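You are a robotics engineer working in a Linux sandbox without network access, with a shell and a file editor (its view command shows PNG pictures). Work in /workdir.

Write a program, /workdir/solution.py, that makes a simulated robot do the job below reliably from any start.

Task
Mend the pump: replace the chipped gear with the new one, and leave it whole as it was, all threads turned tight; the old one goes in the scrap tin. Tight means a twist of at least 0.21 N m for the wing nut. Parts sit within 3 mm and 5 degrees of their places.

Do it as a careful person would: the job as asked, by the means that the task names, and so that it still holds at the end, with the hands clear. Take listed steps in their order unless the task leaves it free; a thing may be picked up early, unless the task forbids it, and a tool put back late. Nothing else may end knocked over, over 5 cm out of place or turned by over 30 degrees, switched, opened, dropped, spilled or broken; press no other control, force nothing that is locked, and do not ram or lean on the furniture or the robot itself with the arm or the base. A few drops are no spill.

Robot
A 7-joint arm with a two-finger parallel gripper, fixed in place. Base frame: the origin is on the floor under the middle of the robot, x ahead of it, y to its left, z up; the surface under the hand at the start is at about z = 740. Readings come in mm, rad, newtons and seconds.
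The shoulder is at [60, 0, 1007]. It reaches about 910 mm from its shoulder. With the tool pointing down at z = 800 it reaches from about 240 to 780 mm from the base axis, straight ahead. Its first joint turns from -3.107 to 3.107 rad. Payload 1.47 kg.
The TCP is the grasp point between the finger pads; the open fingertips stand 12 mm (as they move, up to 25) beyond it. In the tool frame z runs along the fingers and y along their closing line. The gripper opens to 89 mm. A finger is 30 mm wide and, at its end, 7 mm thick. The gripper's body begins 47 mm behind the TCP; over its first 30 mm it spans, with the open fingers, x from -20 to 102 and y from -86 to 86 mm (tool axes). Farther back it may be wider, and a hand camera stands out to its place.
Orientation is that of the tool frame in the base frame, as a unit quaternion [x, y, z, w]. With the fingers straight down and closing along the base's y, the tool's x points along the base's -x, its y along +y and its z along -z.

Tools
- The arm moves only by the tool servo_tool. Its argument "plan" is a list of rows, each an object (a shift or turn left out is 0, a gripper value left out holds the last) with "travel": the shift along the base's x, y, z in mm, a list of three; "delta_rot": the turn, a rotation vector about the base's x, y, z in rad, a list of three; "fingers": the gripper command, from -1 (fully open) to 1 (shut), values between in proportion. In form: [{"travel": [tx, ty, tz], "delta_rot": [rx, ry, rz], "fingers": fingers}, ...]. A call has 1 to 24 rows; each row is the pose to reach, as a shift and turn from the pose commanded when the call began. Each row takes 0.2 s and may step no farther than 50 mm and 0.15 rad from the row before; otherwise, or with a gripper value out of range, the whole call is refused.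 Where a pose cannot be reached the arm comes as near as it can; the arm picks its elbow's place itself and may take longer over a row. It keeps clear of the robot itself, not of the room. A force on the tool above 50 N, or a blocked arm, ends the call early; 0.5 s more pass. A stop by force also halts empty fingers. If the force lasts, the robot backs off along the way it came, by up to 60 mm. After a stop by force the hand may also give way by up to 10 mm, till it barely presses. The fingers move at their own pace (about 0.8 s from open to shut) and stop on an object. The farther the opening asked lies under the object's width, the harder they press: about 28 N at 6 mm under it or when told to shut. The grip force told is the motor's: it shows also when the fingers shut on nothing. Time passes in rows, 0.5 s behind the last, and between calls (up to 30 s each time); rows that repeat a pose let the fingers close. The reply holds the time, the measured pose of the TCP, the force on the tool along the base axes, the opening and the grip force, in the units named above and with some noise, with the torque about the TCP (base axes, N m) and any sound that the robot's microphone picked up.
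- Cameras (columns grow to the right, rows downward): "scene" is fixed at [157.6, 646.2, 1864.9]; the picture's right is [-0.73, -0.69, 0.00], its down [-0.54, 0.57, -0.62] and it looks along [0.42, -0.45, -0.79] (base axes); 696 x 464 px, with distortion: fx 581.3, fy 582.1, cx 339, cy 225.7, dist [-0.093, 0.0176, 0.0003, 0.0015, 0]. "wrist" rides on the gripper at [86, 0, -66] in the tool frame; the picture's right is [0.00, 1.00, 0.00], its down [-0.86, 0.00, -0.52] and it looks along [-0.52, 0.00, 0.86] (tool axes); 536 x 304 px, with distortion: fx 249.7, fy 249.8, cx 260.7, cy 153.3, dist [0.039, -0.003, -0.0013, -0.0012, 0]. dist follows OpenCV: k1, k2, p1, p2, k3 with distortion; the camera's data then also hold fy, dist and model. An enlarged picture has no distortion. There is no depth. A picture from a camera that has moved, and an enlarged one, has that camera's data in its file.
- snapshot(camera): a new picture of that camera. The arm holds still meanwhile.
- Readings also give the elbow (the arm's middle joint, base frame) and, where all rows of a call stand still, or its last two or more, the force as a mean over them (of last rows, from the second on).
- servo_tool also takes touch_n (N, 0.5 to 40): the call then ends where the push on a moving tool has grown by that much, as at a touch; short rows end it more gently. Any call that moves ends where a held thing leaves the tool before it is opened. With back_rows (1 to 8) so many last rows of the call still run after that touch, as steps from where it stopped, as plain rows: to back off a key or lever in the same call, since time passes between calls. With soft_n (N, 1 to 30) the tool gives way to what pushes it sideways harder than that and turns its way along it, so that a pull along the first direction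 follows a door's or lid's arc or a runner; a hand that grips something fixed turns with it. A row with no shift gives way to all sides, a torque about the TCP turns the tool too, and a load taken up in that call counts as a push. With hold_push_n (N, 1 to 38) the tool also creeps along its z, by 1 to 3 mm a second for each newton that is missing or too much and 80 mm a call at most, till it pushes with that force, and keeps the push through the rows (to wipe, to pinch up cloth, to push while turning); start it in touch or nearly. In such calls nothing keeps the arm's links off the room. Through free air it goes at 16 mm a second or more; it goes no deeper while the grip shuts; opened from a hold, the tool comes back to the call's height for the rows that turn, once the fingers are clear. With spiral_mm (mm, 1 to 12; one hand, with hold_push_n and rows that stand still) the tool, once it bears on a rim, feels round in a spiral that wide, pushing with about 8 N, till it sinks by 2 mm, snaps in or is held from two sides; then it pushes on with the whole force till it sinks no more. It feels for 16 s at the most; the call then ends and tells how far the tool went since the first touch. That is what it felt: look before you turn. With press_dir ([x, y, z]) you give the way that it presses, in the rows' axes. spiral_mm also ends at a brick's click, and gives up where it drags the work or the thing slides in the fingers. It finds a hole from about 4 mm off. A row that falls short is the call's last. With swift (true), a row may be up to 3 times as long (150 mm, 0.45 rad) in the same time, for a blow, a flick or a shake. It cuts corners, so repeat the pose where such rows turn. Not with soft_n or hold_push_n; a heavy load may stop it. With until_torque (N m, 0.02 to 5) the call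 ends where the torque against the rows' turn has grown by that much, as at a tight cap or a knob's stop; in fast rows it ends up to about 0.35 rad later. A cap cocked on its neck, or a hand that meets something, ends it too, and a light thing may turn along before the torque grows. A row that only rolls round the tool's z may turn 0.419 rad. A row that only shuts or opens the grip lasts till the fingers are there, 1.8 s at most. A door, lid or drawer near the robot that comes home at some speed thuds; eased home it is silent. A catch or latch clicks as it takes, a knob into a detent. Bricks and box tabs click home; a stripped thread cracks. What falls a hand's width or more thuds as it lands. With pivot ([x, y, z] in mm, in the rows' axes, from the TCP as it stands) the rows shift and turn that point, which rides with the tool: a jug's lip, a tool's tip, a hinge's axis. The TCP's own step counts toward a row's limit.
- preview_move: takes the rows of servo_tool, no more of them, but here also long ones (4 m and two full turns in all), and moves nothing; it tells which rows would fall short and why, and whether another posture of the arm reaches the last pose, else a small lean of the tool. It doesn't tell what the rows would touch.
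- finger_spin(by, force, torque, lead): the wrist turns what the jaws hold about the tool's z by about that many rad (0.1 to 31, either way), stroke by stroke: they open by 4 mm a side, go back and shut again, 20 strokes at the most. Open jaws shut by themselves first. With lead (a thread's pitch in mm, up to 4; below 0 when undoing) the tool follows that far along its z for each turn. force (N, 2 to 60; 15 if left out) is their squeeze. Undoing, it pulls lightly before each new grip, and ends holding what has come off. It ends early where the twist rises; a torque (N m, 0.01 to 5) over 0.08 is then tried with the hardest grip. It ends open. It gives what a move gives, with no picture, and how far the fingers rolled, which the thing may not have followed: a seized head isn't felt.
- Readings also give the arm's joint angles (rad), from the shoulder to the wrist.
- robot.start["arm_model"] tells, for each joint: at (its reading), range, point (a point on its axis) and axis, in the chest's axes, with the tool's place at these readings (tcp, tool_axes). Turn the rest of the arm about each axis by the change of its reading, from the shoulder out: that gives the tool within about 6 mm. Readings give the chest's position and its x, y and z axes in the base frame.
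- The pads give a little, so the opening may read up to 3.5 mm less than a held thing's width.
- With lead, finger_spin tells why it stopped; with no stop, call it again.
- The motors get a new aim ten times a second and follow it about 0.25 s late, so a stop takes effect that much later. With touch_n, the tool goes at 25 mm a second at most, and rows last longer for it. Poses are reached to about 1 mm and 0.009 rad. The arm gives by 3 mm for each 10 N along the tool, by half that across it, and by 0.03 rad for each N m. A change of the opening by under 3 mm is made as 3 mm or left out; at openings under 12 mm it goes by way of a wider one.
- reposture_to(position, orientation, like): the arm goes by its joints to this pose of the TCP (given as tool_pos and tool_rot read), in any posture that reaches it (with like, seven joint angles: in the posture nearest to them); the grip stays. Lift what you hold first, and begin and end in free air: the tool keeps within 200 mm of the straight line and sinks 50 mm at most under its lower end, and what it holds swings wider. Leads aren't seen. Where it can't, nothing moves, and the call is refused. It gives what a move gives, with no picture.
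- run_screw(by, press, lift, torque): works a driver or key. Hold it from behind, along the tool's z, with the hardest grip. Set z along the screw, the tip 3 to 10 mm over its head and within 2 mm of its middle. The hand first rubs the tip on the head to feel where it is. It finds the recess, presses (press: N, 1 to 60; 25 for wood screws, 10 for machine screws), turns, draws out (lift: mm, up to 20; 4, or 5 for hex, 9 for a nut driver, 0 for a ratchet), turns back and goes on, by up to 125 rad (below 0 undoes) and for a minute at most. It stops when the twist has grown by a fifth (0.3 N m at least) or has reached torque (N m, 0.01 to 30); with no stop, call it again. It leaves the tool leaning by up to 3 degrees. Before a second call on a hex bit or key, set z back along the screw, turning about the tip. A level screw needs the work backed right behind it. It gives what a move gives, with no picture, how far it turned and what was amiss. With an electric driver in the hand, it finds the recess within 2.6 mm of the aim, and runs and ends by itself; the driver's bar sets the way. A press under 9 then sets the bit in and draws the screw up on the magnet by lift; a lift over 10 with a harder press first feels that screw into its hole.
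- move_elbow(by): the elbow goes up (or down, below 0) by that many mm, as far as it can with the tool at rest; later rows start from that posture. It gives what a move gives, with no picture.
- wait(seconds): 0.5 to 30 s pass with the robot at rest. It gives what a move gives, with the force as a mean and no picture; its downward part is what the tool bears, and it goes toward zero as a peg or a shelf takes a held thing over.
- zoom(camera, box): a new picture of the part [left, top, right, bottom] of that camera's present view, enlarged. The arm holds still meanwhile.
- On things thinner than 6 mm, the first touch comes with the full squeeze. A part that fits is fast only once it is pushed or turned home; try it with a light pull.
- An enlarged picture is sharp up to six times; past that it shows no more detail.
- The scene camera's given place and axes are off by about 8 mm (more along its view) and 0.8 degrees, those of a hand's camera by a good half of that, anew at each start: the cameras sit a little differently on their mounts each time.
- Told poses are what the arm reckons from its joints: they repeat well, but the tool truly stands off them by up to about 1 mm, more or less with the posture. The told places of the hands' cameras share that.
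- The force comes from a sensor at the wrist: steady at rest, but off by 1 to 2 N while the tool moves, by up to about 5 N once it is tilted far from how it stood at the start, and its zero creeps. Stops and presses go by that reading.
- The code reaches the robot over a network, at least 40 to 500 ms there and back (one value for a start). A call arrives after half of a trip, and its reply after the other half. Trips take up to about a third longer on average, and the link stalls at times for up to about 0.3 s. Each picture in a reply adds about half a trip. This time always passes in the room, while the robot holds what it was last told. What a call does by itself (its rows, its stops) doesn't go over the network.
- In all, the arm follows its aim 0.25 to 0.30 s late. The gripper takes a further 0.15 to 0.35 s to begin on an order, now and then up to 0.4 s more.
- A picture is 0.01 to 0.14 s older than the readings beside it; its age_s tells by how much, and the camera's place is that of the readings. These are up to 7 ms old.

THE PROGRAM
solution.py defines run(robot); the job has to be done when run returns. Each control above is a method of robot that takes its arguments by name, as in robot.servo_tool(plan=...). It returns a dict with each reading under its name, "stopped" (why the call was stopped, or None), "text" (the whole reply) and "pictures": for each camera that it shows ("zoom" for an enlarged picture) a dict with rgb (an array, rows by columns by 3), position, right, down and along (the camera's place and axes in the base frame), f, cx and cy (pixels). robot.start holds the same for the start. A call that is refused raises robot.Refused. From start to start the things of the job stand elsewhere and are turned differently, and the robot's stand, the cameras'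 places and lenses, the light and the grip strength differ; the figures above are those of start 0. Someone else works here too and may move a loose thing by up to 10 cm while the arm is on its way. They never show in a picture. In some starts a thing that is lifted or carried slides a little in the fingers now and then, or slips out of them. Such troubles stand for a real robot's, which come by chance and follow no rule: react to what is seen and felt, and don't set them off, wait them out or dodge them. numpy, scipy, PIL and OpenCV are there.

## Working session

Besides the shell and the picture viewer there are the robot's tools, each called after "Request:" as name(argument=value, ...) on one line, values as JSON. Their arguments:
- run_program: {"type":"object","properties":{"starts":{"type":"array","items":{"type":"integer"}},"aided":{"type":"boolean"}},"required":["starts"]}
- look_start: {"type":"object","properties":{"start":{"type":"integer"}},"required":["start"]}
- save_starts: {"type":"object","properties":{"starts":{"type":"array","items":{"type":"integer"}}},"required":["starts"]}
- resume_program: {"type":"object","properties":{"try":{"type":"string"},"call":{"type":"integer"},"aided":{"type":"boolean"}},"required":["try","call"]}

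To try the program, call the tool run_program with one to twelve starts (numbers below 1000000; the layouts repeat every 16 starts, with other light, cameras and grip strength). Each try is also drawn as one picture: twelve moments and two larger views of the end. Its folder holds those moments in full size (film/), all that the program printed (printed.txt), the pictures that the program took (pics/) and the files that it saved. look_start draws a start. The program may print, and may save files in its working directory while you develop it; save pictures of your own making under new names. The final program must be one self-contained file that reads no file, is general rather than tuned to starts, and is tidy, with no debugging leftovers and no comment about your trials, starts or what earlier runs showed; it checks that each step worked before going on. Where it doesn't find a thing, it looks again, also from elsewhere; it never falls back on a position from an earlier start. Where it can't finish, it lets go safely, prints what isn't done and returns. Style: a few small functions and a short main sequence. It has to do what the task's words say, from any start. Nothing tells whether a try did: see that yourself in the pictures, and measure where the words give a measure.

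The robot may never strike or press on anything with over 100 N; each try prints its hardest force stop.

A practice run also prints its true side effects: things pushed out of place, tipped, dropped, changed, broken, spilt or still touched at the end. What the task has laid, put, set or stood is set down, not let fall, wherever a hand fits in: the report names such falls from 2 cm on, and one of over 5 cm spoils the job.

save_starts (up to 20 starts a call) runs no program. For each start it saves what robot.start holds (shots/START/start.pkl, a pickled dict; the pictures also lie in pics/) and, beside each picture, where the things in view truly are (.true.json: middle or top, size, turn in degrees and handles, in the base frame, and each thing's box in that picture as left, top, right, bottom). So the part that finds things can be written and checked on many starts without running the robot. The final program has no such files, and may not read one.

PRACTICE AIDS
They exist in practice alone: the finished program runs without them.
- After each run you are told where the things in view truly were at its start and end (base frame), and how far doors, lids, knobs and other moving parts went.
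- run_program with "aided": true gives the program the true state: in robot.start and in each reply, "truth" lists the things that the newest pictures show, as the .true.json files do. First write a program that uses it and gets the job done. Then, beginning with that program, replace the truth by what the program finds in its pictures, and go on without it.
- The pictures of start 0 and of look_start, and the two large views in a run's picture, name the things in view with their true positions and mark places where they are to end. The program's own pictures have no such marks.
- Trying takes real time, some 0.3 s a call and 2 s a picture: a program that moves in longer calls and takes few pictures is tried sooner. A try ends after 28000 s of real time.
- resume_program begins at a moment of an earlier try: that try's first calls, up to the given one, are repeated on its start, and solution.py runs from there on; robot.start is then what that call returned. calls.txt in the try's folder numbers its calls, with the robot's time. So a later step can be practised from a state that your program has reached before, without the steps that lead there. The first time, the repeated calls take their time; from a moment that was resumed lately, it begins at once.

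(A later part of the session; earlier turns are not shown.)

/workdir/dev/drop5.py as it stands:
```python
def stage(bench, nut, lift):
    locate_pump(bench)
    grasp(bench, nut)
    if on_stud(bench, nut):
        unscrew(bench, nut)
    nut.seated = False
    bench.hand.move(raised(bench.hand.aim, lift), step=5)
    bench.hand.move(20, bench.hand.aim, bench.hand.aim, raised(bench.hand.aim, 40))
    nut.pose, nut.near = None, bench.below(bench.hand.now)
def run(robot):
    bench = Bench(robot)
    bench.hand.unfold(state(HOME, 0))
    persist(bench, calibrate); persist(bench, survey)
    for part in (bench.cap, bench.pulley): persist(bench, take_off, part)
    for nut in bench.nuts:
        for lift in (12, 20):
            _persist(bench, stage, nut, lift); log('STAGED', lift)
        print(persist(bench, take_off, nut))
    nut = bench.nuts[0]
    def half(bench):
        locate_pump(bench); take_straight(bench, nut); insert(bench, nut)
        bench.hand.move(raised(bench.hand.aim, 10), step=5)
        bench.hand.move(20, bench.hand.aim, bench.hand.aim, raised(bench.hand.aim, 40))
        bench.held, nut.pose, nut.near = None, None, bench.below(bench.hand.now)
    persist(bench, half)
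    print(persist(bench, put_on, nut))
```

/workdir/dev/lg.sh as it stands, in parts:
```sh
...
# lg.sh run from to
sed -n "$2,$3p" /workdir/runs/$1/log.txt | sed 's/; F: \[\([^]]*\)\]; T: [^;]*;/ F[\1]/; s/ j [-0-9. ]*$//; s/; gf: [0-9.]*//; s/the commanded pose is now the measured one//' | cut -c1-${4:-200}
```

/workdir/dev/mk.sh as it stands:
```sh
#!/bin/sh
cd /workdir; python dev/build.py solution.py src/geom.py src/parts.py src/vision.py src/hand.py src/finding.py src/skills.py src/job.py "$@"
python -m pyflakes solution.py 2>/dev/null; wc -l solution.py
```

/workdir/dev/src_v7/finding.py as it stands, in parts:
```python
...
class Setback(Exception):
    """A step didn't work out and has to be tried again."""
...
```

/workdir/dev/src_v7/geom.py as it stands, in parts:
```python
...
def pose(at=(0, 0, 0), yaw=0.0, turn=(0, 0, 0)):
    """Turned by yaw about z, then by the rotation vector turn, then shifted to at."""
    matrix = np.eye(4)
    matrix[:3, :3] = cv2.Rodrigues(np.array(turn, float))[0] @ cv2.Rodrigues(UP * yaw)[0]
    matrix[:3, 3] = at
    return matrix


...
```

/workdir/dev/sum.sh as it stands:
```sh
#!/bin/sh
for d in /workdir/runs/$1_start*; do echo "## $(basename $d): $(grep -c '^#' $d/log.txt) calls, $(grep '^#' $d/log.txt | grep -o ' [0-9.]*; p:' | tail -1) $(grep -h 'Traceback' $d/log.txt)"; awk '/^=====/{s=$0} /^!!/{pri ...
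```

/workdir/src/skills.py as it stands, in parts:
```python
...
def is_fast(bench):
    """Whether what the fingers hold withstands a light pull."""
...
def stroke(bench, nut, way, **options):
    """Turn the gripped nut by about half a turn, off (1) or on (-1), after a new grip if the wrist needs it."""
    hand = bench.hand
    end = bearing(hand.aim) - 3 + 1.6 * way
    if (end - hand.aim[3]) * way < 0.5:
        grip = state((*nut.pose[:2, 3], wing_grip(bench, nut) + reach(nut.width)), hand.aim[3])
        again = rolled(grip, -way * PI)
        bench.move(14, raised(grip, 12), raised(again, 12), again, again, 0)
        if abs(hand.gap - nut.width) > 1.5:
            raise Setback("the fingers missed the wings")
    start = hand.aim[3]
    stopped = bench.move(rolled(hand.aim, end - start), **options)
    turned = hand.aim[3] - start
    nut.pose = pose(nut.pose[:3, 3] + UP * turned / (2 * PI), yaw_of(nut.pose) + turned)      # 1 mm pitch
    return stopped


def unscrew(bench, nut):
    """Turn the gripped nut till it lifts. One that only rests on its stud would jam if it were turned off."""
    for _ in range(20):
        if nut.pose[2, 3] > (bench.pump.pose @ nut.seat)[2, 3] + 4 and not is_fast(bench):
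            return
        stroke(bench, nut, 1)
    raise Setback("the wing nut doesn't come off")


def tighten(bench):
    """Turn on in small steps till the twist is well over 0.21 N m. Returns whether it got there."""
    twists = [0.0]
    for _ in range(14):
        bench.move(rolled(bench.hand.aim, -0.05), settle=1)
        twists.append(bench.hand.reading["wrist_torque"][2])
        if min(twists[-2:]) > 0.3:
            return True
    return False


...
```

```bash
cd /workdir; sed -n 358,466p runs/038_start108/log.txt | sed 's/ j [-0-9. ]*$//; s/the commanded pose is now the measured one//' | cut -c1-260
```

```text
===== take_off wing nut
#242   506.1; p: [582.2, 271.9, 980.2]; F: [0.2, 0.2, -0.3]; T: [-0.05, 0.01, 0.01]; gap: 19.9; gf: 0.1 yaw -414 lean 0
#243   509.5; p: [564.1, 268.4, 1005.9]; F: [0.4, 0.3, -0.2]; T: [-0.05, 0.04, 0.01]; gap: 88.3; gf: 0.0 yaw 9 lean 0
#244 zoom d057
#245 zoom d058
    RECOG 0.53 wing nut [634. 279. 802.] [(0.53, 0), (0.27, 175), (0.22, 6), (0.21, 123)] 0.8s wing nut at [635.5 278.3 814.3] yaw 125.1 tilt 0.0 | err [ 0.5  0.3 -4.7] yaw -54.0 tilt 0
#246   516.0; p: [610.7, 275.4, 978.6]; F: [0.0, 0.1, 0.3]; T: [-0.02, -0.03, 0.01]; gap: 88.3; gf: 0.0 yaw 186 lean 0
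#247   519.2; p: [635.3, 279.1, 963.9]; F: [0.3, 0.2, 0.1]; T: [-0.04, 0.03, 0.02]; gap: 88.3; gf: 0.1 yaw -270 lean 0
#248 zoom d059
    REFINE1 0.66 wing nut at [633.6 278.2 818.7] yaw 125.3 tilt 0.0 | err [-1.4  0.2 -0.3] yaw -54.0 tilt 0
    RECOG 0.66 wing nut [635. 278. 805.] [(0.66, 0), (0.41, 8), (0.34, 178), (0.26, 37)] 0.7s wing nut at [633.6 278.2 818.7] yaw 125.3 tilt 0.0 | err [-1.4  0.2 -0.3] yaw -54.0 tilt 0
    REFINE1 0.20 wing nut at [634.7 279.1 826. ] yaw -12.3 tilt 176.0 | err [-0.3  1.1  7. ] yaw -54.0 tilt 0
#249   525.6; p: [634.7, 313.9, 923.8]; F: [0.6, 0.3, 0.0]; T: [-0.05, 0.06, 0.01]; gap: 88.3; gf: 0.2 yaw -447 lean 0
#250   528.6; p: [634.0, 330.5, 905.9]; F: [0.2, 0.1, -0.1]; T: [-0.04, 0.01, 0.0]; gap: 88.3; gf: 0.1 yaw -0 lean 0
#251 zoom d060
    REFINE1f 0.50 pump at [633.8 330.3 782.4] yaw 89.9 tilt 0.0 | err [-1.2  0.3 -1.6] yaw -90.0 tilt 0
    PUMP pump at [633.8 330.3 782.4] yaw 89.9 tilt 0.0 | err [-1.2  0.3 -1.6] yaw -90.0 tilt 0 [ 1.5 -0.1 -1.6] gear 0.0
#252   531.5; p: [429.4, 130.3, 1050.0]; F: [0.3, 0.0, -0.3]; T: [-0.01, 0.02, 0.01]; gap: 88.3; gf: 0.2 yaw -0 lean 0
#253 reposture_to  533.7; p: [430.1, 130.2, 1049.7]; F: [0.4, 0.3, -0.1]; T: [-0.06, 0.05, 0.02]; gap: 88.3; gf: 0.0 yaw -0 lean 0
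#254   538.9; p: [568.0, 229.8, 994.7]; F: [0.2, 0.5, -0.2]; T: [-0.09, 0.0, 0.0]; gap: 88.3; gf: 0.1 yaw 177 lean 0
#255   542.0; p: [634.1, 278.6, 968.7]; F: [0.1, 0.3, -0.3]; T: [-0.03, -0.01, 0.01]; gap: 88.3; gf: 0.1 yaw -270 lean 0
#256 zoom d061
    REFINE1 0.63 wing nut at [633.6 277.8 818.7] yaw 125.3 tilt 0.0 | err [-1.4 -0.2 -0.3] yaw -54.0 tilt 0
    RECOG 0.63 wing nut [634. 278. 810.] [(0.63, 0), (0.39, 8), (0.26, 37), (0.24, 50)] 0.8s wing nut at [633.6 277.8 818.7] yaw 125.3 tilt 0.0 | err [-1.4 -0.2 -0.3] yaw -54.0 tilt 0
    REFINE1 0.21 wing nut at [634.  278.  826.8] yaw 66.2 tilt 174.5 | err [-1.   0.   7.8] yaw -54.0 tilt 0
    GRIP proper w 3.2 tip [ 0.  0. 11.] line [0. 1. 0.] lean 0 0.0s
#257   546.2; p: [633.1, 278.2, 914.5]; F: [0.4, 0.2, -0.1]; T: [-0.05, 0.03, 0.01]; gap: 19.2; gf: 0.1 yaw -235 lean 0
#258   547.2; p: [632.8, 276.7, 878.6]; F: [0.4, 0.2, -0.2]; T: [-0.04, 0.02, 0.01]; gap: 19.2; gf: 0.0 yaw -235 lean 0
    OFF 1.9 [-0.8 -1.1 -1.4]
#259 zoom d062
    REFINE2 0.55 wing nut at [632.4 280.9 815.4] yaw 125.6 tilt 0.0 | err [-2.6  2.9 -3.6] yaw -54.0 tilt 0
    RECOG 0.62 wing nut [634. 278. 810.] [(0.62, 0), (0.62, 0), (0.43, 178), (0.41, 178)] 0.8s wing nut at [633.5 279.3 818.3] yaw 125.4 tilt 0.0 | err [-1.5  1.3 -0.7] yaw -54.0 tilt 0
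    REFINE1 0.19 wing nut at [633.8 280.4 825.3] yaw -51.9 tilt 177.4 | err [-1.2  2.4  6.3] yaw -54.0 tilt 0
#260   549.3; p: [632.6, 281.0, 867.2]; F: [0.4, 0.3, 0.0]; T: [-0.04, 0.04, 0.02]; gap: 19.2; gf: 0.1 yaw -235 lean 0
#261  {'touch_n': 5} 551.2; p: [632.2, 281.0, 842.1]; F: [0.4, 0.0, -0.1]; T: [-0.01, 0.04, 0.01]; gap: 19.2; gf: 0.0 yaw -235 lean 0
#262   552.6; p: [632.4, 281.0, 843.7]; F: [-1.2, -0.9, 2.5]; T: [-0.07, 0.04, 0.04]; gap: 3.1; gf: 25.2 yaw -235 lean 0
#263   555.0; p: [637.0, 278.5, 845.2]; F: [6.6, 1.1, 1.1]; T: [-0.23, -0.39, -1.16]; gap: 5.3; gf: 26.2 yaw -57 lean 1
    OFF 5.8 [ 4.6 -2.4  2.5]
#264   556.0; p: [636.7, 278.5, 845.3]; F: [8.5, 2.0, -2.6]; T: [-0.21, -0.44, -1.08]; gap: 5.3; gf: 25.8 yaw -56 lean 1
    OFF 5.0 [ 4.3 -2.4 -0.4]
#265   556.9; p: [636.6, 278.5, 845.3]; F: [6.7, 1.0, 1.5]; T: [-0.26, -0.37, -1.06]; gap: 5.3; gf: 26.2 yaw -56 lean 1
    OFF 5.5 [ 4.2 -2.4  2.6]
#266   561.7; p: [634.6, 282.0, 850.7]; F: [0.3, 1.1, 9.1]; T: [0.03, 0.05, 0.01]; gap: 0.0; gf: 21.4 yaw 126 lean 1
    OFF 7.9 [2.2 1.1 7.5]
!! Setback: the fingers missed the wings.
#267   564.1; p: [632.2, 281.5, 883.8]; F: [0.3, 0.1, -0.3]; T: [-0.03, 0.02, 0.01]; gap: 16.1; gf: 0.0 yaw -234 lean 0
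#268   569.7; p: [633.9, 330.1, 905.3]; F: [0.1, 0.1, -0.3]; T: [-0.03, -0.01, 0.01]; gap: 16.1; gf: 0.0 yaw -412 lean 0
#269   571.5; p: [634.0, 329.9, 905.2]; F: [0.1, 0.1, -0.1]; T: [-0.02, 0.0, 0.01]; gap: 88.8; gf: 0.1 yaw -52 lean 0
#270 zoom d063
    REFINE1f 0.14 pump at [630.3 330.3 782.4] yaw 101.2 tilt 0.0 | err [ 1.3  2.3 -1.6] yaw -71.0 tilt 0
    RECOG 0.54 pump [634. 330. 751.] [(0.54, 0), (0.51, 0), (0.09, 0), (0.09, 0)] 0.4s pump at [627.3 329.  783. ] yaw 108.1 tilt 0.0 | err [-1.7  1.  -1. ] yaw -71.0 tilt 0
#271   573.6; p: [627.1, 328.7, 906.0]; F: [0.3, 0.2, -0.3]; T: [-0.04, 0.03, 0.02]; gap: 88.8; gf: 0.0 yaw -33 lean 0
#272 zoom d064
    REFINE1f 0.47 pump at [627.3 328.8 782.4] yaw 108.1 tilt 0.0 | err [-1.7  0.8 -1.6] yaw -71.0 tilt 0
    PUMP pump at [627.3 328.8 782.4] yaw 108.1 tilt 0.0 | err [-1.7  0.8 -1.6] yaw -71.0 tilt 0 [ 1.5 -0.1 -1.6] gear 0.0
#273   579.2; p: [631.1, 296.4, 946.3]; F: [0.3, 0.5, -0.3]; T: [-0.07, 0.01, 0.01]; gap: 88.8; gf: 0.0 yaw 144 lean 0
#274   582.3; p: [632.7, 281.2, 965.5]; F: [0.1, 0.3, -0.3]; T: [-0.05, 0.0, 0.01]; gap: 88.8; gf: 0.0 yaw -304 lean 0
#275 zoom d065
    REFINE1 0.10 wing nut at [635.7 282.1 813.2] yaw -52.2 tilt 0.0 | err [-9.3  3.1 -5.8] yaw -38.0 tilt 0
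    RECOG 0.62 wing nut [632. 281. 807.] [(0.62, 0), (0.29, 179), (0.23, 5), (0.21, 44)] 0.7s wing nut at [643.8 279.2 817.8] yaw 141.5 tilt 0.0 | err [-1.2  0.2 -1.2] yaw -38.0 tilt 0
    REFINE1 0.19 wing nut at [643.4 278.4 828.4] yaw 47.8 tilt 176.4 | err [-1.6 -0.6  9.4] yaw -38.0 tilt 0
    GRIP proper w 3.2 tip [ 0.  0. 11.] line [-0.  1.  0.] lean 0 0.0s
#276   588.6; p: [640.3, 280.2, 930.5]; F: [0.1, 0.3, -0.2]; T: [-0.06, 0.0, 0.02]; gap: 88.8; gf: 0.0 yaw -124 lean 0
#277   593.1; p: [644.1, 279.0, 913.7]; F: [0.2, 0.2, -0.3]; T: [-0.03, 0.01, 0.01]; gap: 19.7; gf: 0.1 yaw -39 lean 0
#278   594.7; p: [644.6, 279.0, 879.8]; F: [0.1, 0.1, -0.1]; T: [-0.02, -0.01, 0.01]; gap: 19.7; gf: 0.1 yaw -39 lean 0
#279 zoom d066
    REFINE2 0.62 wing nut at [645.2 279.  816.7] yaw -38.9 tilt 0.0 | err [ 0.2 -0.  -2.3] yaw -38.0 tilt 0
    RECOG 0.62 wing nut [644. 279. 809.] [(0.62, 0), (0.52, 178), (0.47, 178), (0.45, 178)] 0.7s wing nut at [644.7 279.3 817.5] yaw 141.1 tilt 0.0 | err [-0.3  0.3 -1.5] yaw -38.0 tilt 0
    REFINE1 0.20 wing nut at [645.4 278.8 824.5] yaw 92.7 tilt 177.7 | err [ 0.4 -0.2  5.5] yaw -38.0 tilt 0
#280   597.5; p: [644.8, 279.4, 868.0]; F: [0.2, 0.1, -0.2]; T: [-0.02, 0.0, 0.01]; gap: 19.7; gf: 0.1 yaw -39 lean 0
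#281  {'touch_n': 5} 599.4; p: [645.0, 279.0, 843.9]; F: [0.1, 0.3, -0.2]; T: [-0.05, -0.02, 0.02]; gap: 19.7; gf: 0.1 yaw -39 lean 0
#282   600.8; p: [644.8, 278.9, 844.0]; F: [0.0, 0.1, -0.2]; T: [-0.04, -0.02, 0.01]; gap: 3.1; gf: 26.0 yaw -39 lean 0
#283   601.9; p: [644.9, 279.0, 847.2]; F: [0.0, 0.1, 0.1]; T: [-0.02, -0.01, 0.01]; gap: 3.1; gf: 25.4 yaw -39 lean 0
#284   602.7; p: [644.9, 278.9, 843.9]; F: [-0.2, -0.5, 0.3]; T: [0.0, 0.01, 0.01]; gap: 3.1; gf: 25.4 yaw -39 lean 0
#285  {'touch_n': 12} 604.0; p: [644.4, 278.4, 843.4]; F: [1.2, 0.7, -2.3]; T: [0.02, -0.01, 0.01]; gap: 3.1; gf: 25.5; stopped in row 3: touch; online yaw -39 lean 0
#286  {'touch_n': 20} 604.9; p: [644.4, 278.4, 843.4]; F: [0.4, -0.1, -2.3]; T: [0.02, 0.03, 0.01]; gap: 3.1; gf: 25.0 yaw -39 lean 0
#287   606.9; p: [645.1, 279.1, 880.2]; F: [0.4, 0.3, -0.5]; T: [-0.06, 0.04, 0.0]; gap: 18.7; gf: 0.1 yaw -39 lean 0
!! Setback: the wing nut is stuck.
#288   609.4; p: [645.2, 278.6, 918.9]; F: [0.1, -0.5, -0.1]; T: [0.07, -0.01, 0.02]; gap: 34.8; gf: 0.0 yaw -39 lean 0
#289   614.7; p: [631.5, 314.6, 908.1]; F: [-0.1, 0.3, -0.5]; T: [-0.04, -0.03, 0.02]; gap: 34.8; gf: 0.1 yaw 140 lean 0
    OFF 1.8 [-0.9 -0.2 -1.6]
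#290   619.2; p: [626.8, 328.8, 905.8]; F: [0.2, -0.2, -0.2]; T: [0.02, 0.02, 0.0]; gap: 88.8; gf: 0.1 yaw -291 lean 0
#291 zoom d067
    REFINE1f 0.51 pump at [627.2 327.7 782.4] yaw 107.9 tilt 0.0 | err [-0.8 -0.3 -1.6] yaw -72.0 tilt 0
    PUMP pump at [627.2 327.7 782.4] yaw 107.9 tilt 0.0 | err [-0.8 -0.3 -1.6] yaw -72.0 tilt 0 [ 1.5 -0.1 -1.6] gear 0.0
#292   622.7; p: [644.3, 278.4, 966.6]; F: [0.4, 0.2, -0.1]; T: [-0.04, 0.04, 0.0]; gap: 88.8; gf: 0.0 yaw -201 lean 0
#293 zoom d068
    REFINE1f 0.58 wing nut at [643.2 278.7 816.2] yaw -39.6 tilt 0.0 | err [-1.8 -0.3 -2.8] yaw -39.0 tilt 0
    GRIP proper w 3.2 tip [ 0.  0. 11.] line [-0. -1.  0.] lean 0 0.0s
#294   625.9; p: [642.9, 278.3, 912.6]; F: [0.2, 0.2, -0.1]; T: [-0.05, 0.01, 0.0]; gap: 19.2; gf: 0.1 yaw -219 lean 0
#295   626.9; p: [643.8, 278.5, 877.1]; F: [0.3, 0.0, -0.3]; T: [-0.01, 0.02, 0.01]; gap: 19.2; gf: 0.0 yaw -219 lean 0
#296 zoom d069
    REFINE2f 0.58 wing nut at [642.4 279.9 816.2] yaw -39.2 tilt 0.0 | err [-2.6  0.9 -2.8] yaw -39.0 tilt 0
#297   628.0; p: [642.9, 280.0, 867.9]; F: [0.2, 0.0, -0.3]; T: [0.0, 0.0, 0.02]; gap: 19.2; gf: 0.1 yaw -219 lean 0
#298  {'touch_n': 5} 629.9; p: [642.3, 280.2, 843.5]; F: [0.1, 0.3, 0.0]; T: [-0.05, -0.01, 0.01]; gap: 19.2; gf: 0.0 yaw -219 lean 0
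#299   631.1; p: [642.3, 280.2, 843.5]; F: [-0.1, 0.3, 0.1]; T: [-0.07, -0.02, -0.02]; gap: 3.1; gf: 25.8 yaw -220 lean 0
#300   632.2; p: [642.5, 280.0, 846.9]; F: [0.3, -0.1, -0.2]; T: [0.0, 0.03, 0.0]; gap: 3.1; gf: 26.0 yaw -219 lean 0
#301   633.0; p: [642.7, 280.2, 843.7]; F: [0.1, 0.2, 0.2]; T: [-0.05, 0.01, 0.0]; gap: 3.1; gf: 25.5 yaw -219 lean 0
#302  {'touch_n': 12} 634.5; p: [642.7, 279.9, 864.0]; F: [0.3, 0.2, -0.4]; T: [-0.04, 0.03, 0.01]; gap: 3.1; gf: 25.0 yaw -219 lean 0
#303   635.5; p: [642.4, 279.4, 889.1]; F: [0.3, -0.3, 0.2]; T: [0.03, 0.01, 0.01]; gap: 3.1; gf: 25.2 yaw -219 lean 0
#304 zoom d070
    INHAND [ 0.1 -0.1 36.2] pitch 0.0 wing nut at [642.5 279.4 861.9] yaw -39.7 tilt 0.1 | err [-2.5  1.4 -3.1] yaw -39.0 tilt 0
    SPOT [424. 115. 746.] 0.0s
#305   638.4; p: [423.3, 114.5, 828.2]; F: [0.4, -0.1, -0.2]; T: [0.02, 0.03, 0.0]; gap: 3.1; gf: 25.3 yaw -192 lean 0
#306   639.3; p: [424.4, 114.8, 800.4]; F: [0.0, 0.0, -0.2]; T: [-0.02, -0.01, 0.01]; gap: 3.1; gf: 24.7 yaw -192 lean 0
#307  {'touch_n': 3} 642.2; p: [424.2, 115.1, 773.7]; F: [-1.3, -0.4, 4.2]; T: [-0.04, 0.06, 0.02]; gap: 3.1; gf: 25.3; stopped in row 12: touch; online yaw -192 lean 0
#308   644.1; p: [423.7, 114.8, 809.5]; F: [0.0, 0.2, -0.3]; T: [-0.04, -0.03, 0.01]; gap: 18.7; gf: 0.0 yaw -192 lean 0
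!! True
===== half
```

```bash
cd /workdir; sed -n 222,290p runs/038_start109/log.txt | sed 's/ j [-0-9. ]*$//; s/the commanded pose is now the measured one//' | cut -c1-260
```

```text
===== take_off wing nut
#153   307.2; p: [664.5, 186.3, 1007.4]; F: [0.1, 0.2, 0.6]; T: [-0.04, 0.01, 0.01]; gap: 88.8; gf: 0.2 yaw -2 lean 0
#154 zoom d047
#155 zoom d048
    RECOG 0.52 wing nut [735. 183. 803.] [(0.52, 0), (0.52, 0), (0.28, 177), (0.27, 49)] 0.9s wing nut at [734.3 184.1 817.5] yaw 119.8 tilt 0.0 | err [-0.7  2.1 -1.5] yaw -61.0 tilt 0
#156   310.9; p: [430.2, 129.7, 1050.1]; F: [0.0, 0.3, 0.3]; T: [-0.04, -0.01, 0.01]; gap: 88.8; gf: 0.1 yaw -2 lean 0
#157 reposture_to  313.0; p: [430.6, 129.7, 1050.3]; F: [0.1, 0.0, 0.5]; T: [-0.01, 0.0, 0.01]; gap: 88.8; gf: 0.1 yaw -2 lean 0
#158   316.1; p: [714.9, 179.1, 967.8]; F: [0.0, 0.1, 0.5]; T: [-0.02, -0.01, 0.01]; gap: 88.8; gf: 0.0 yaw -90 lean 0
#159 zoom d049
    REFINE1 0.64 wing nut at [734.4 184.7 821.3] yaw 119.6 tilt 0.0 | err [-0.6  2.7  2.3] yaw -61.0 tilt 0
    RECOG 0.64 wing nut [734. 184. 809.] [(0.64, 0), (0.5, 177), (0.35, 47), (0.31, 45)] 0.8s wing nut at [734.4 184.7 821.3] yaw 119.6 tilt 0.0 | err [-0.6  2.7  2.3] yaw -61.0 tilt 0
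    REFINE1 0.22 wing nut at [734.5 184.6 830. ] yaw 29.2 tilt 176.8 | err [-0.5  2.6 11. ] yaw -61.0 tilt 0
#160   320.5; p: [734.8, 131.4, 906.4]; F: [-0.2, 0.3, 0.5]; T: [-0.05, -0.03, 0.01]; gap: 88.8; gf: 0.0 yaw -6 lean 0
#161 zoom d050
    REFINE1f 0.47 pump at [734.5 131.2 783. ] yaw 90.4 tilt 0.0 | err [-0.5  1.2 -1. ] yaw -90.0 tilt 0
    PUMP pump at [734.5 131.2 783. ] yaw 90.4 tilt 0.0 | err [-0.5  1.2 -1. ] yaw -90.0 tilt 0 [-2.2  4.  13. ] gear 0.0
#162   323.9; p: [715.3, 179.1, 971.5]; F: [-0.1, 0.2, 0.6]; T: [-0.03, -0.01, 0.01]; gap: 88.8; gf: 0.1 yaw -90 lean 0
#163 zoom d051
    REFINE1 0.64 wing nut at [734.1 184.9 821.7] yaw 119.7 tilt 0.0 | err [-0.9  2.9  2.7] yaw -61.0 tilt 0
    RECOG 0.64 wing nut [734. 185. 812.] [(0.64, 0), (0.5, 177), (0.36, 47), (0.22, 49)] 0.8s wing nut at [734.1 184.9 821.7] yaw 119.7 tilt 0.0 | err [-0.9  2.9  2.7] yaw -61.0 tilt 0
    REFINE1 0.23 wing nut at [734.3 184.8 830.8] yaw 38.2 tilt 177.1 | err [-0.7  2.8 11.8] yaw -61.0 tilt 0
    GRIP proper w 3.2 tip [-0. -0. 11.] line [-0. -1.  0.] lean 0 0.0s
#164   328.3; p: [728.8, 184.0, 918.0]; F: [-0.1, 0.2, 0.4]; T: [-0.03, -0.03, 0.01]; gap: 19.2; gf: 0.0 yaw -60 lean 0
#165   330.0; p: [734.9, 184.8, 883.9]; F: [0.0, 0.0, 0.4]; T: [0.0, -0.01, 0.01]; gap: 19.2; gf: 0.1 yaw -60 lean 0
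#166 zoom d052
    REFINE2 0.54 wing nut at [734.4 183.7 819. ] yaw 119.8 tilt 0.0 | err [-0.6  1.7  0. ] yaw -61.0 tilt 0
    RECOG 0.55 wing nut [734. 185. 813.] [(0.55, 0), (0.55, 0), (0.4, 178), (0.37, 178)] 0.9s wing nut at [734.6 183.3 818.3] yaw 119.8 tilt 0.0 | err [-0.4  1.3 -0.7] yaw -61.0 tilt 0
    REFINE1 0.20 wing nut at [735.1 182.8 825.5] yaw -16.2 tilt 178.1 | err [0.1 0.8 6.5] yaw -61.0 tilt 0
#167   332.3; p: [734.9, 183.7, 871.3]; F: [0.2, 0.2, 0.5]; T: [-0.03, 0.02, 0.01]; gap: 19.2; gf: 0.0 yaw -60 lean 0
#168  {'touch_n': 5} 335.0; p: [735.1, 183.7, 846.6]; F: [0.1, 0.2, 0.4]; T: [-0.04, 0.01, 0.02]; gap: 19.2; gf: 0.0 yaw -60 lean 0
#169   336.3; p: [734.7, 183.4, 846.4]; F: [-1.3, -0.5, 0.4]; T: [-0.05, 0.06, 0.04]; gap: 3.1; gf: 25.0 yaw -60 lean 0
#170   337.6; p: [734.6, 183.3, 849.5]; F: [0.2, 0.1, 0.3]; T: [-0.02, 0.02, 0.0]; gap: 3.1; gf: 25.6 yaw -60 lean 0
#171   338.5; p: [734.6, 183.3, 846.4]; F: [-0.3, 0.0, 0.4]; T: [-0.03, 0.01, 0.02]; gap: 3.1; gf: 25.7 yaw -60 lean 0
#172  {'touch_n': 12} 339.8; p: [733.8, 183.3, 846.0]; F: [0.8, 0.7, -1.6]; T: [-0.05, 0.01, 0.01]; gap: 3.1; gf: 25.3; stopped in row 3: touch; online yaw -60 lean 0
#173  {'touch_n': 20} 340.8; p: [733.8, 183.3, 846.0]; F: [-2.3, -0.7, -1.4]; T: [-0.05, 0.05, 0.02]; gap: 3.1; gf: 25.2 yaw -60 lean 0
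#174   342.6; p: [734.5, 183.5, 882.5]; F: [-0.2, 0.4, 0.4]; T: [-0.06, -0.03, 0.01]; gap: 18.7; gf: 0.0 yaw -60 lean 0
!! Setback: the wing nut is stuck.
#175   344.6; p: [729.7, 182.2, 922.8]; F: [-0.2, 0.0, 0.0]; T: [0.0, -0.04, 0.0]; gap: 34.8; gf: 0.0 yaw -60 lean 0
#176   347.1; p: [734.8, 131.6, 906.6]; F: [0.1, 0.1, 0.5]; T: [-0.01, 0.01, 0.01]; gap: 88.8; gf: 0.2 yaw -51 lean 0
#177 zoom d053
    REFINE1f 0.46 pump at [733.9 131.5 783. ] yaw 90.7 tilt 0.0 | err [-0.1  0.5 -1. ] yaw -90.0 tilt 0
    RECOG 0.47 pump [734. 131. 752.] [(0.47, 0), (0.4, 0), (0.12, 0), (0.1, 0)] 0.4s pump at [733.8 131.5 783.4] yaw 90.7 tilt 0.0 | err [-0.2  0.5 -0.6] yaw -90.0 tilt 0
    PUMP pump at [733.9 131.5 783. ] yaw 90.7 tilt 0.0 | err [-0.1  0.5 -1. ] yaw -90.0 tilt 0 [-2.2  4.  13. ] gear 0.0
#178   351.1; p: [718.5, 179.7, 969.3]; F: [0.1, -0.3, 0.7]; T: [0.03, 0.02, 0.02]; gap: 88.8; gf: 0.1 yaw -141 lean 0
#179 zoom d054
    REFINE1f 0.59 wing nut at [734.  183.8 818.6] yaw 120.4 tilt 0.0 | err [ 0.   0.8 -0.4] yaw -60.0 tilt 0
    GRIP proper w 3.2 tip [-0. -0. 11.] line [0. 1. 0.] lean 0 0.0s
#180   356.3; p: [734.2, 183.0, 915.4]; F: [0.3, 0.0, 0.5]; T: [0.0, 0.03, 0.01]; gap: 19.7; gf: 0.0 yaw -240 lean 0
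#181   357.4; p: [733.7, 183.3, 880.3]; F: [0.3, -0.1, 0.1]; T: [0.01, 0.04, 0.01]; gap: 19.2; gf: 0.0 yaw -240 lean 0
#182 zoom d055
    REFINE2f 0.57 wing nut at [734.1 183.4 818.6] yaw 120.4 tilt 0.0 | err [ 0.1  0.4 -0.4] yaw -60.0 tilt 0
#183   358.7; p: [734.3, 183.6, 870.6]; F: [0.1, 0.1, 0.7]; T: [-0.02, -0.01, 0.01]; gap: 19.7; gf: 0.1 yaw -240 lean 0
#184  {'touch_n': 5} 360.6; p: [734.3, 183.3, 846.2]; F: [0.1, 0.2, 0.7]; T: [-0.04, 0.01, 0.02]; gap: 19.7; gf: 0.0 yaw -240 lean 0
#185   362.1; p: [734.1, 183.1, 846.3]; F: [-0.9, -0.4, 0.9]; T: [-0.03, 0.06, 0.01]; gap: 3.1; gf: 25.6 yaw -240 lean 0
#186   363.3; p: [734.5, 183.0, 849.9]; F: [-0.3, 0.2, 0.6]; T: [-0.05, 0.0, 0.0]; gap: 3.1; gf: 25.3 yaw -240 lean 0
#187   364.2; p: [734.2, 182.8, 846.4]; F: [-1.5, -0.5, 0.6]; T: [-0.03, 0.04, 0.01]; gap: 3.1; gf: 25.7 yaw -240 lean 0
#188  {'touch_n': 12} 365.7; p: [734.4, 183.5, 866.1]; F: [0.3, 0.2, 0.3]; T: [-0.03, 0.04, 0.0]; gap: 3.1; gf: 25.5 yaw -240 lean 0
#189   366.7; p: [734.3, 183.4, 891.5]; F: [0.1, 0.2, 0.6]; T: [-0.04, 0.01, 0.01]; gap: 3.1; gf: 25.3 yaw -240 lean 0
#190 zoom d056
    INHAND [-0.2  0.  37.4] pitch 0.0 wing nut at [734.2 183.6 863.1] yaw 122.0 tilt 0.1 | err [ 0.2  0.6 -0.9] yaw -60.0 tilt 0
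    SPOT [568. 243. 747.] 0.0s
#191   370.8; p: [567.7, 242.2, 830.5]; F: [0.2, 0.2, 0.4]; T: [-0.04, 0.02, 0.01]; gap: 3.1; gf: 25.3 yaw -150 lean 0
#192   371.7; p: [568.6, 242.7, 802.9]; F: [-0.3, 0.2, 0.4]; T: [-0.04, -0.04, 0.01]; gap: 3.1; gf: 25.4 yaw -150 lean 0
#193  {'touch_n': 3} 374.6; p: [568.0, 242.7, 776.4]; F: [0.1, -0.2, 1.2]; T: [-0.02, 0.05, 0.01]; gap: 3.1; gf: 24.5; stopped in row 12: touch; online yaw -149 lean 0
#194   376.5; p: [567.9, 243.4, 812.3]; F: [0.2, 0.1, 0.5]; T: [-0.03, 0.03, 0.01]; gap: 18.7; gf: 0.1 yaw -149 lean 0
!! True
#195   382.7; p: [734.5, 131.5, 906.2]; F: [0.4, 0.3, 0.7]; T: [-0.06, 0.05, 0.0]; gap: 88.8; gf: 0.1 yaw -6 lean 0
#196 zoom d057
    REFINE1f 0.49 pump at [734.5 131.4 783. ] yaw 90.7 tilt 0.0 | err [ 0.5  0.4 -1. ] yaw -90.0 tilt 0
```

```bash
cd /workdir; export PYTHONDONTWRITEBYTECODE=1; grep -c "stuck" runs/03[1-7]_start*/log.txt | grep -v ":0"; python - <<'E'
p='src/skills.py'; s=open(p).read()
old=s[s.index('def unscrew('):s.index('def tighten(')]
new='''def unscrew(bench, nut):
    """Turn the gripped nut till it lifts. One that has dropped on its stud jams unless it is first turned on."""
    if not nut.seated:
        stroke(bench, nut, -1, until_torque=0.15)
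    for _ in range(20):
        stroke(bench, nut, 1)
        may_be_off = not nut.seated or nut.pose[2, 3] > (bench.pump.pose @ nut.seat)[2, 3] + 4
        if may_be_off and not is_fast(bench):
            return
    raise Setback("the wing nut doesn't come off")


'''
s=s.replace(old,new).replace("* way < 0.5:","* way < 0.8:")
open(p,'w').write(s)
E
dev/mk.sh dev/dbg.py dev/drop5.py
```

```text
1512 solution.py
```

Request:
run_program(starts=[104,105,108,109], aided=true)

```text
start 104: the program ran to its end; ended at 992 s after 420 calls; force stops 0; side effects: none; picture: runs/039_start104/film.png
truly, at the start (base frame, mm): new gear middle [539.0, 5.0, 774.0], turned 38.0 degrees; pump cover middle [635.0, 280.0, 804.0], turned -90.0 degrees; belt pulley middle [635.0, 298.0, 828.0], turned -90.0 degrees; wing nut middle [635.0, 332.0, 813.0], turned -90.0 degrees; wing nut middle [635.0, 228.0, 813.0], turned -90.0 degrees; yellow shaft cap middle [635.0, 298.0, 851.0], turned -90.0 degrees; tin top [740.0, 30.0, 756.0], turned -90.0 degrees; pump body middle [635.0, 280.0, 784.0], turned -90.0 degrees
truly, at the end (base frame, mm): drive gear middle [634.0, 298.0, 809.0], turned -89.0 degrees; new gear middle [539.0, 6.0, 774.0], turned 38.0 degrees; pump cover middle [634.0, 281.0, 804.0], turned -89.0 degrees; belt pulley middle [440.0, 166.0, 754.0], turned -90.0 degrees; wing nut middle [633.0, 333.0, 813.0], turned -164.0 degrees; wing nut middle [440.0, 45.0, 749.0], turned 31.0 degrees; yellow shaft cap middle [460.0, 316.0, 748.0], turned -90.0 degrees; tin top [740.0, 31.0, 756.0], turned -90.0 degrees; pump body middle [634.0, 281.0, 784.0], turned -89.0 degrees; pump parts board middle [675.0, 281.0, 751.0], turned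 -90.0 degrees; gear pump leaflet middle [943.0, 262.0, 873.0], turned -90.0 degrees; scrap tin middle [740.0, 31.0, 767.0], turned -90.0 degrees
True
Setback: the arm stopped: stopped in row 5: the held thing left the tool; the commanded pose is now the measured one.
True
True

start 105: the program ran to its end; ended at 794 s after 375 calls; force stops 0; side effects: none; picture: runs/039_start105/film.png
truly, at the start (base frame, mm): new gear middle [511.0, -129.0, 774.0], turned -90.0 degrees; pump cover middle [585.0, 130.0, 804.0], turned -90.0 degrees; belt pulley middle [585.0, 148.0, 828.0], turned -90.0 degrees; wing nut middle [585.0, 182.0, 813.0], turned -90.0 degrees; wing nut middle [585.0, 78.0, 813.0], turned -90.0 degrees; yellow shaft cap middle [585.0, 148.0, 851.0], turned -90.0 degrees; tin top [690.0, -120.0, 756.0], turned -90.0 degrees; pump body middle [585.0, 130.0, 784.0], turned -90.0 degrees; pump parts board middle [625.0, 130.0, 751.0], turned -90.0 degrees
truly, at the end (base frame, mm): drive gear middle [582.0, 148.0, 809.0], turned -89.0 degrees; new gear middle [511.0, -129.0, 774.0], turned -90.0 degrees; pump cover middle [583.0, 130.0, 804.0], turned -89.0 degrees; belt pulley middle [410.0, 174.0, 754.0], turned -90.0 degrees; wing nut middle [582.0, 182.0, 813.0], turned 17.0 degrees; yellow shaft cap middle [519.0, 294.0, 760.0], turned -90.0 degrees; tin top [690.0, -120.0, 756.0], turned -90.0 degrees; pump body middle [583.0, 130.0, 784.0], turned -89.0 degrees; pump parts board middle [625.0, 130.0, 751.0], turned -90.0 degrees; gear pump leaflet middle [895.0, 130.0, 873.0], turned -90.0 degrees; scrap tin middle [690.0, -120.0, 767.0], turned -90.0 degrees
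True
True
True

start 108: the program ran to its end; ended at 834 s after 384 calls; force stops 0; side effects: none; picture: runs/039_start108/film.png
truly, at the start (base frame, mm): new gear middle [590.0, 76.0, 774.0], turned -158.0 degrees; pump cover middle [635.0, 330.0, 804.0], turned -90.0 degrees; belt pulley middle [635.0, 348.0, 828.0], turned -90.0 degrees; wing nut middle [635.0, 382.0, 813.0], turned -90.0 degrees; wing nut middle [635.0, 278.0, 813.0], turned -90.0 degrees; yellow shaft cap middle [635.0, 348.0, 851.0], turned -90.0 degrees; tin top [740.0, 80.0, 756.0], turned -90.0 degrees
truly, at the end (base frame, mm): drive gear middle [635.0, 348.0, 809.0], turned -90.0 degrees; new gear middle [590.0, 76.0, 774.0], turned -158.0 degrees; pump cover middle [635.0, 330.0, 804.0], turned -90.0 degrees; belt pulley middle [464.0, 256.0, 754.0], turned -90.0 degrees; wing nut middle [635.0, 382.0, 813.0], turned -164.0 degrees; wing nut middle [445.0, 135.0, 749.0], turned 89.0 degrees; yellow shaft cap middle [464.0, 376.0, 748.0], turned -90.0 degrees; tin top [740.0, 80.0, 756.0], turned -90.0 degrees; pump body middle [635.0, 330.0, 784.0], turned -90.0 degrees; pump parts board middle [675.0, 330.0, 751.0], turned -90.0 degrees; gear pump leaflet middle [945.0, 330.0, 873.0], turned -90.0 degrees; scrap tin middle [740.0, 80.0, 767.0], turned -90.0 degrees
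True
True
True

start 109: the program ran to its end; ended at 2369 s after 1434 calls; force stops 0; side effects: none; picture: runs/039_start109/film.png
truly, at the start (base frame, mm): new gear middle [658.0, -43.0, 774.0], turned -100.0 degrees; pump cover middle [735.0, 130.0, 804.0], turned -90.0 degrees; belt pulley middle [735.0, 148.0, 828.0], turned -90.0 degrees; wing nut middle [735.0, 182.0, 813.0], turned -90.0 degrees; wing nut middle [735.0, 78.0, 813.0], turned -90.0 degrees; yellow shaft cap middle [735.0, 148.0, 851.0], turned -90.0 degrees; tin top [840.0, -120.0, 756.0], turned -90.0 degrees
truly, at the end (base frame, mm): drive gear middle [734.0, 149.0, 809.0], turned -89.0 degrees; new gear middle [658.0, -43.0, 774.0], turned -100.0 degrees; pump cover middle [735.0, 131.0, 804.0], turned -89.0 degrees; belt pulley middle [529.0, 12.0, 754.0], turned -90.0 degrees; wing nut middle [734.0, 183.0, 813.0], turned 19.0 degrees; wing nut middle [547.0, -108.0, 746.0], turned -105.0 degrees; yellow shaft cap middle [557.0, 132.0, 748.0], turned -90.0 degrees; tin top [840.0, -119.0, 756.0], turned -90.0 degrees; pump body middle [734.0, 131.0, 784.0], turned -89.0 degrees; pump parts board middle [775.0, 130.0, 751.0], turned -90.0 degrees; gear pump leaflet middle [1049.0, 65.0, 873.0], turned -90.0 degrees; scrap tin middle [840.0, -119.0, 767.0], turned -90.0 degrees
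True
Setback: the wing nut isn't to be seen.
Setback: the wing nut isn't to be seen.
Setback: the wing nut isn't to be seen.
Setback: the wing nut has moved.
Setback: the wing nut isn't to be seen.
Setback: the wing nut isn't to be seen.
Setback: the wing nut isn't to be seen.
Setback: the wing nut has moved.
Setback: the wing nut isn't to be seen.
Setback: the arm stopped: stopped in row 1: the held thing left the tool; the commanded pose is now the measured one.
True
True
```

```bash
cd /workdir; dev/sum.sh 039; grep -n -E "STAGED|=====" runs/039_start109/log.txt; grep -n SPOT runs/039_start105/log.txt
```

```text
## 039_start104: 420 calls,  991.8; p: 
307 take_off wing nut !! True
452 take_off wing nut !! Setback: the arm stopped: stopped in row 5: the held thing left the tool; the commanded pose is now the measured one.
490 take_off wing nut !! True
615 put_on wing nut !! True
 [take_off shaft cap: pop ]
## 039_start105: 375 calls,  793.9; p: 
255 take_off wing nut !! True
402 take_off wing nut !! True
525 put_on wing nut !! True
 [take_off shaft cap: pop ]
## 039_start108: 384 calls,  833.4; p: 
267 take_off wing nut !! True
419 take_off wing nut !! True
542 put_on wing nut !! True
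 [take_off shaft cap: pop ]
## 039_start109: 1434 calls,  2368.6; p: 
269 take_off wing nut !! True
590 take_off wing nut !! Setback: the wing nut isn't to be seen.
835 take_off wing nut !! Setback: the wing nut isn't to be seen.
1070 take_off wing nut !! Setback: the wing nut isn't to be seen.
1185 take_off wing nut !! Setback: the wing nut has moved.
1440 take_off wing nut !! Setback: the wing nut isn't to be seen.
1695 take_off wing nut !! Setback: the wing nut isn't to be seen.
1961 take_off wing nut !! Setback: the wing nut isn't to be seen.
1980 take_off wing nut !! Setback: the wing nut has moved.
2242 take_off wing nut !! Setback: the wing nut isn't to be seen.
2413 take_off wing nut !! Setback: the arm stopped: stopped in row 1: the held thing left the tool; the commanded pose is now the measured one.
2447 take_off wing nut !! True
2571 put_on wing nut !! True
 [take_off shaft cap: pop ]
2:===== calibrate
38:===== survey
74:===== take_off shaft cap
104:===== take_off pulley
187:STAGED 12
223:STAGED 20
224:===== take_off wing nut
348:STAGED 12
2374:STAGED 20
2375:===== take_off wing nut
2448:===== half
2478:===== put_on wing nut
87:    SPOT [519. 294. 748.] 0.0s
112:    SPOT [409. 174. 748.] 0.0s
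250:    SPOT [389.  14. 748.] 0.0s
396:    SPOT [619. 294. 748.] 0.0s
```

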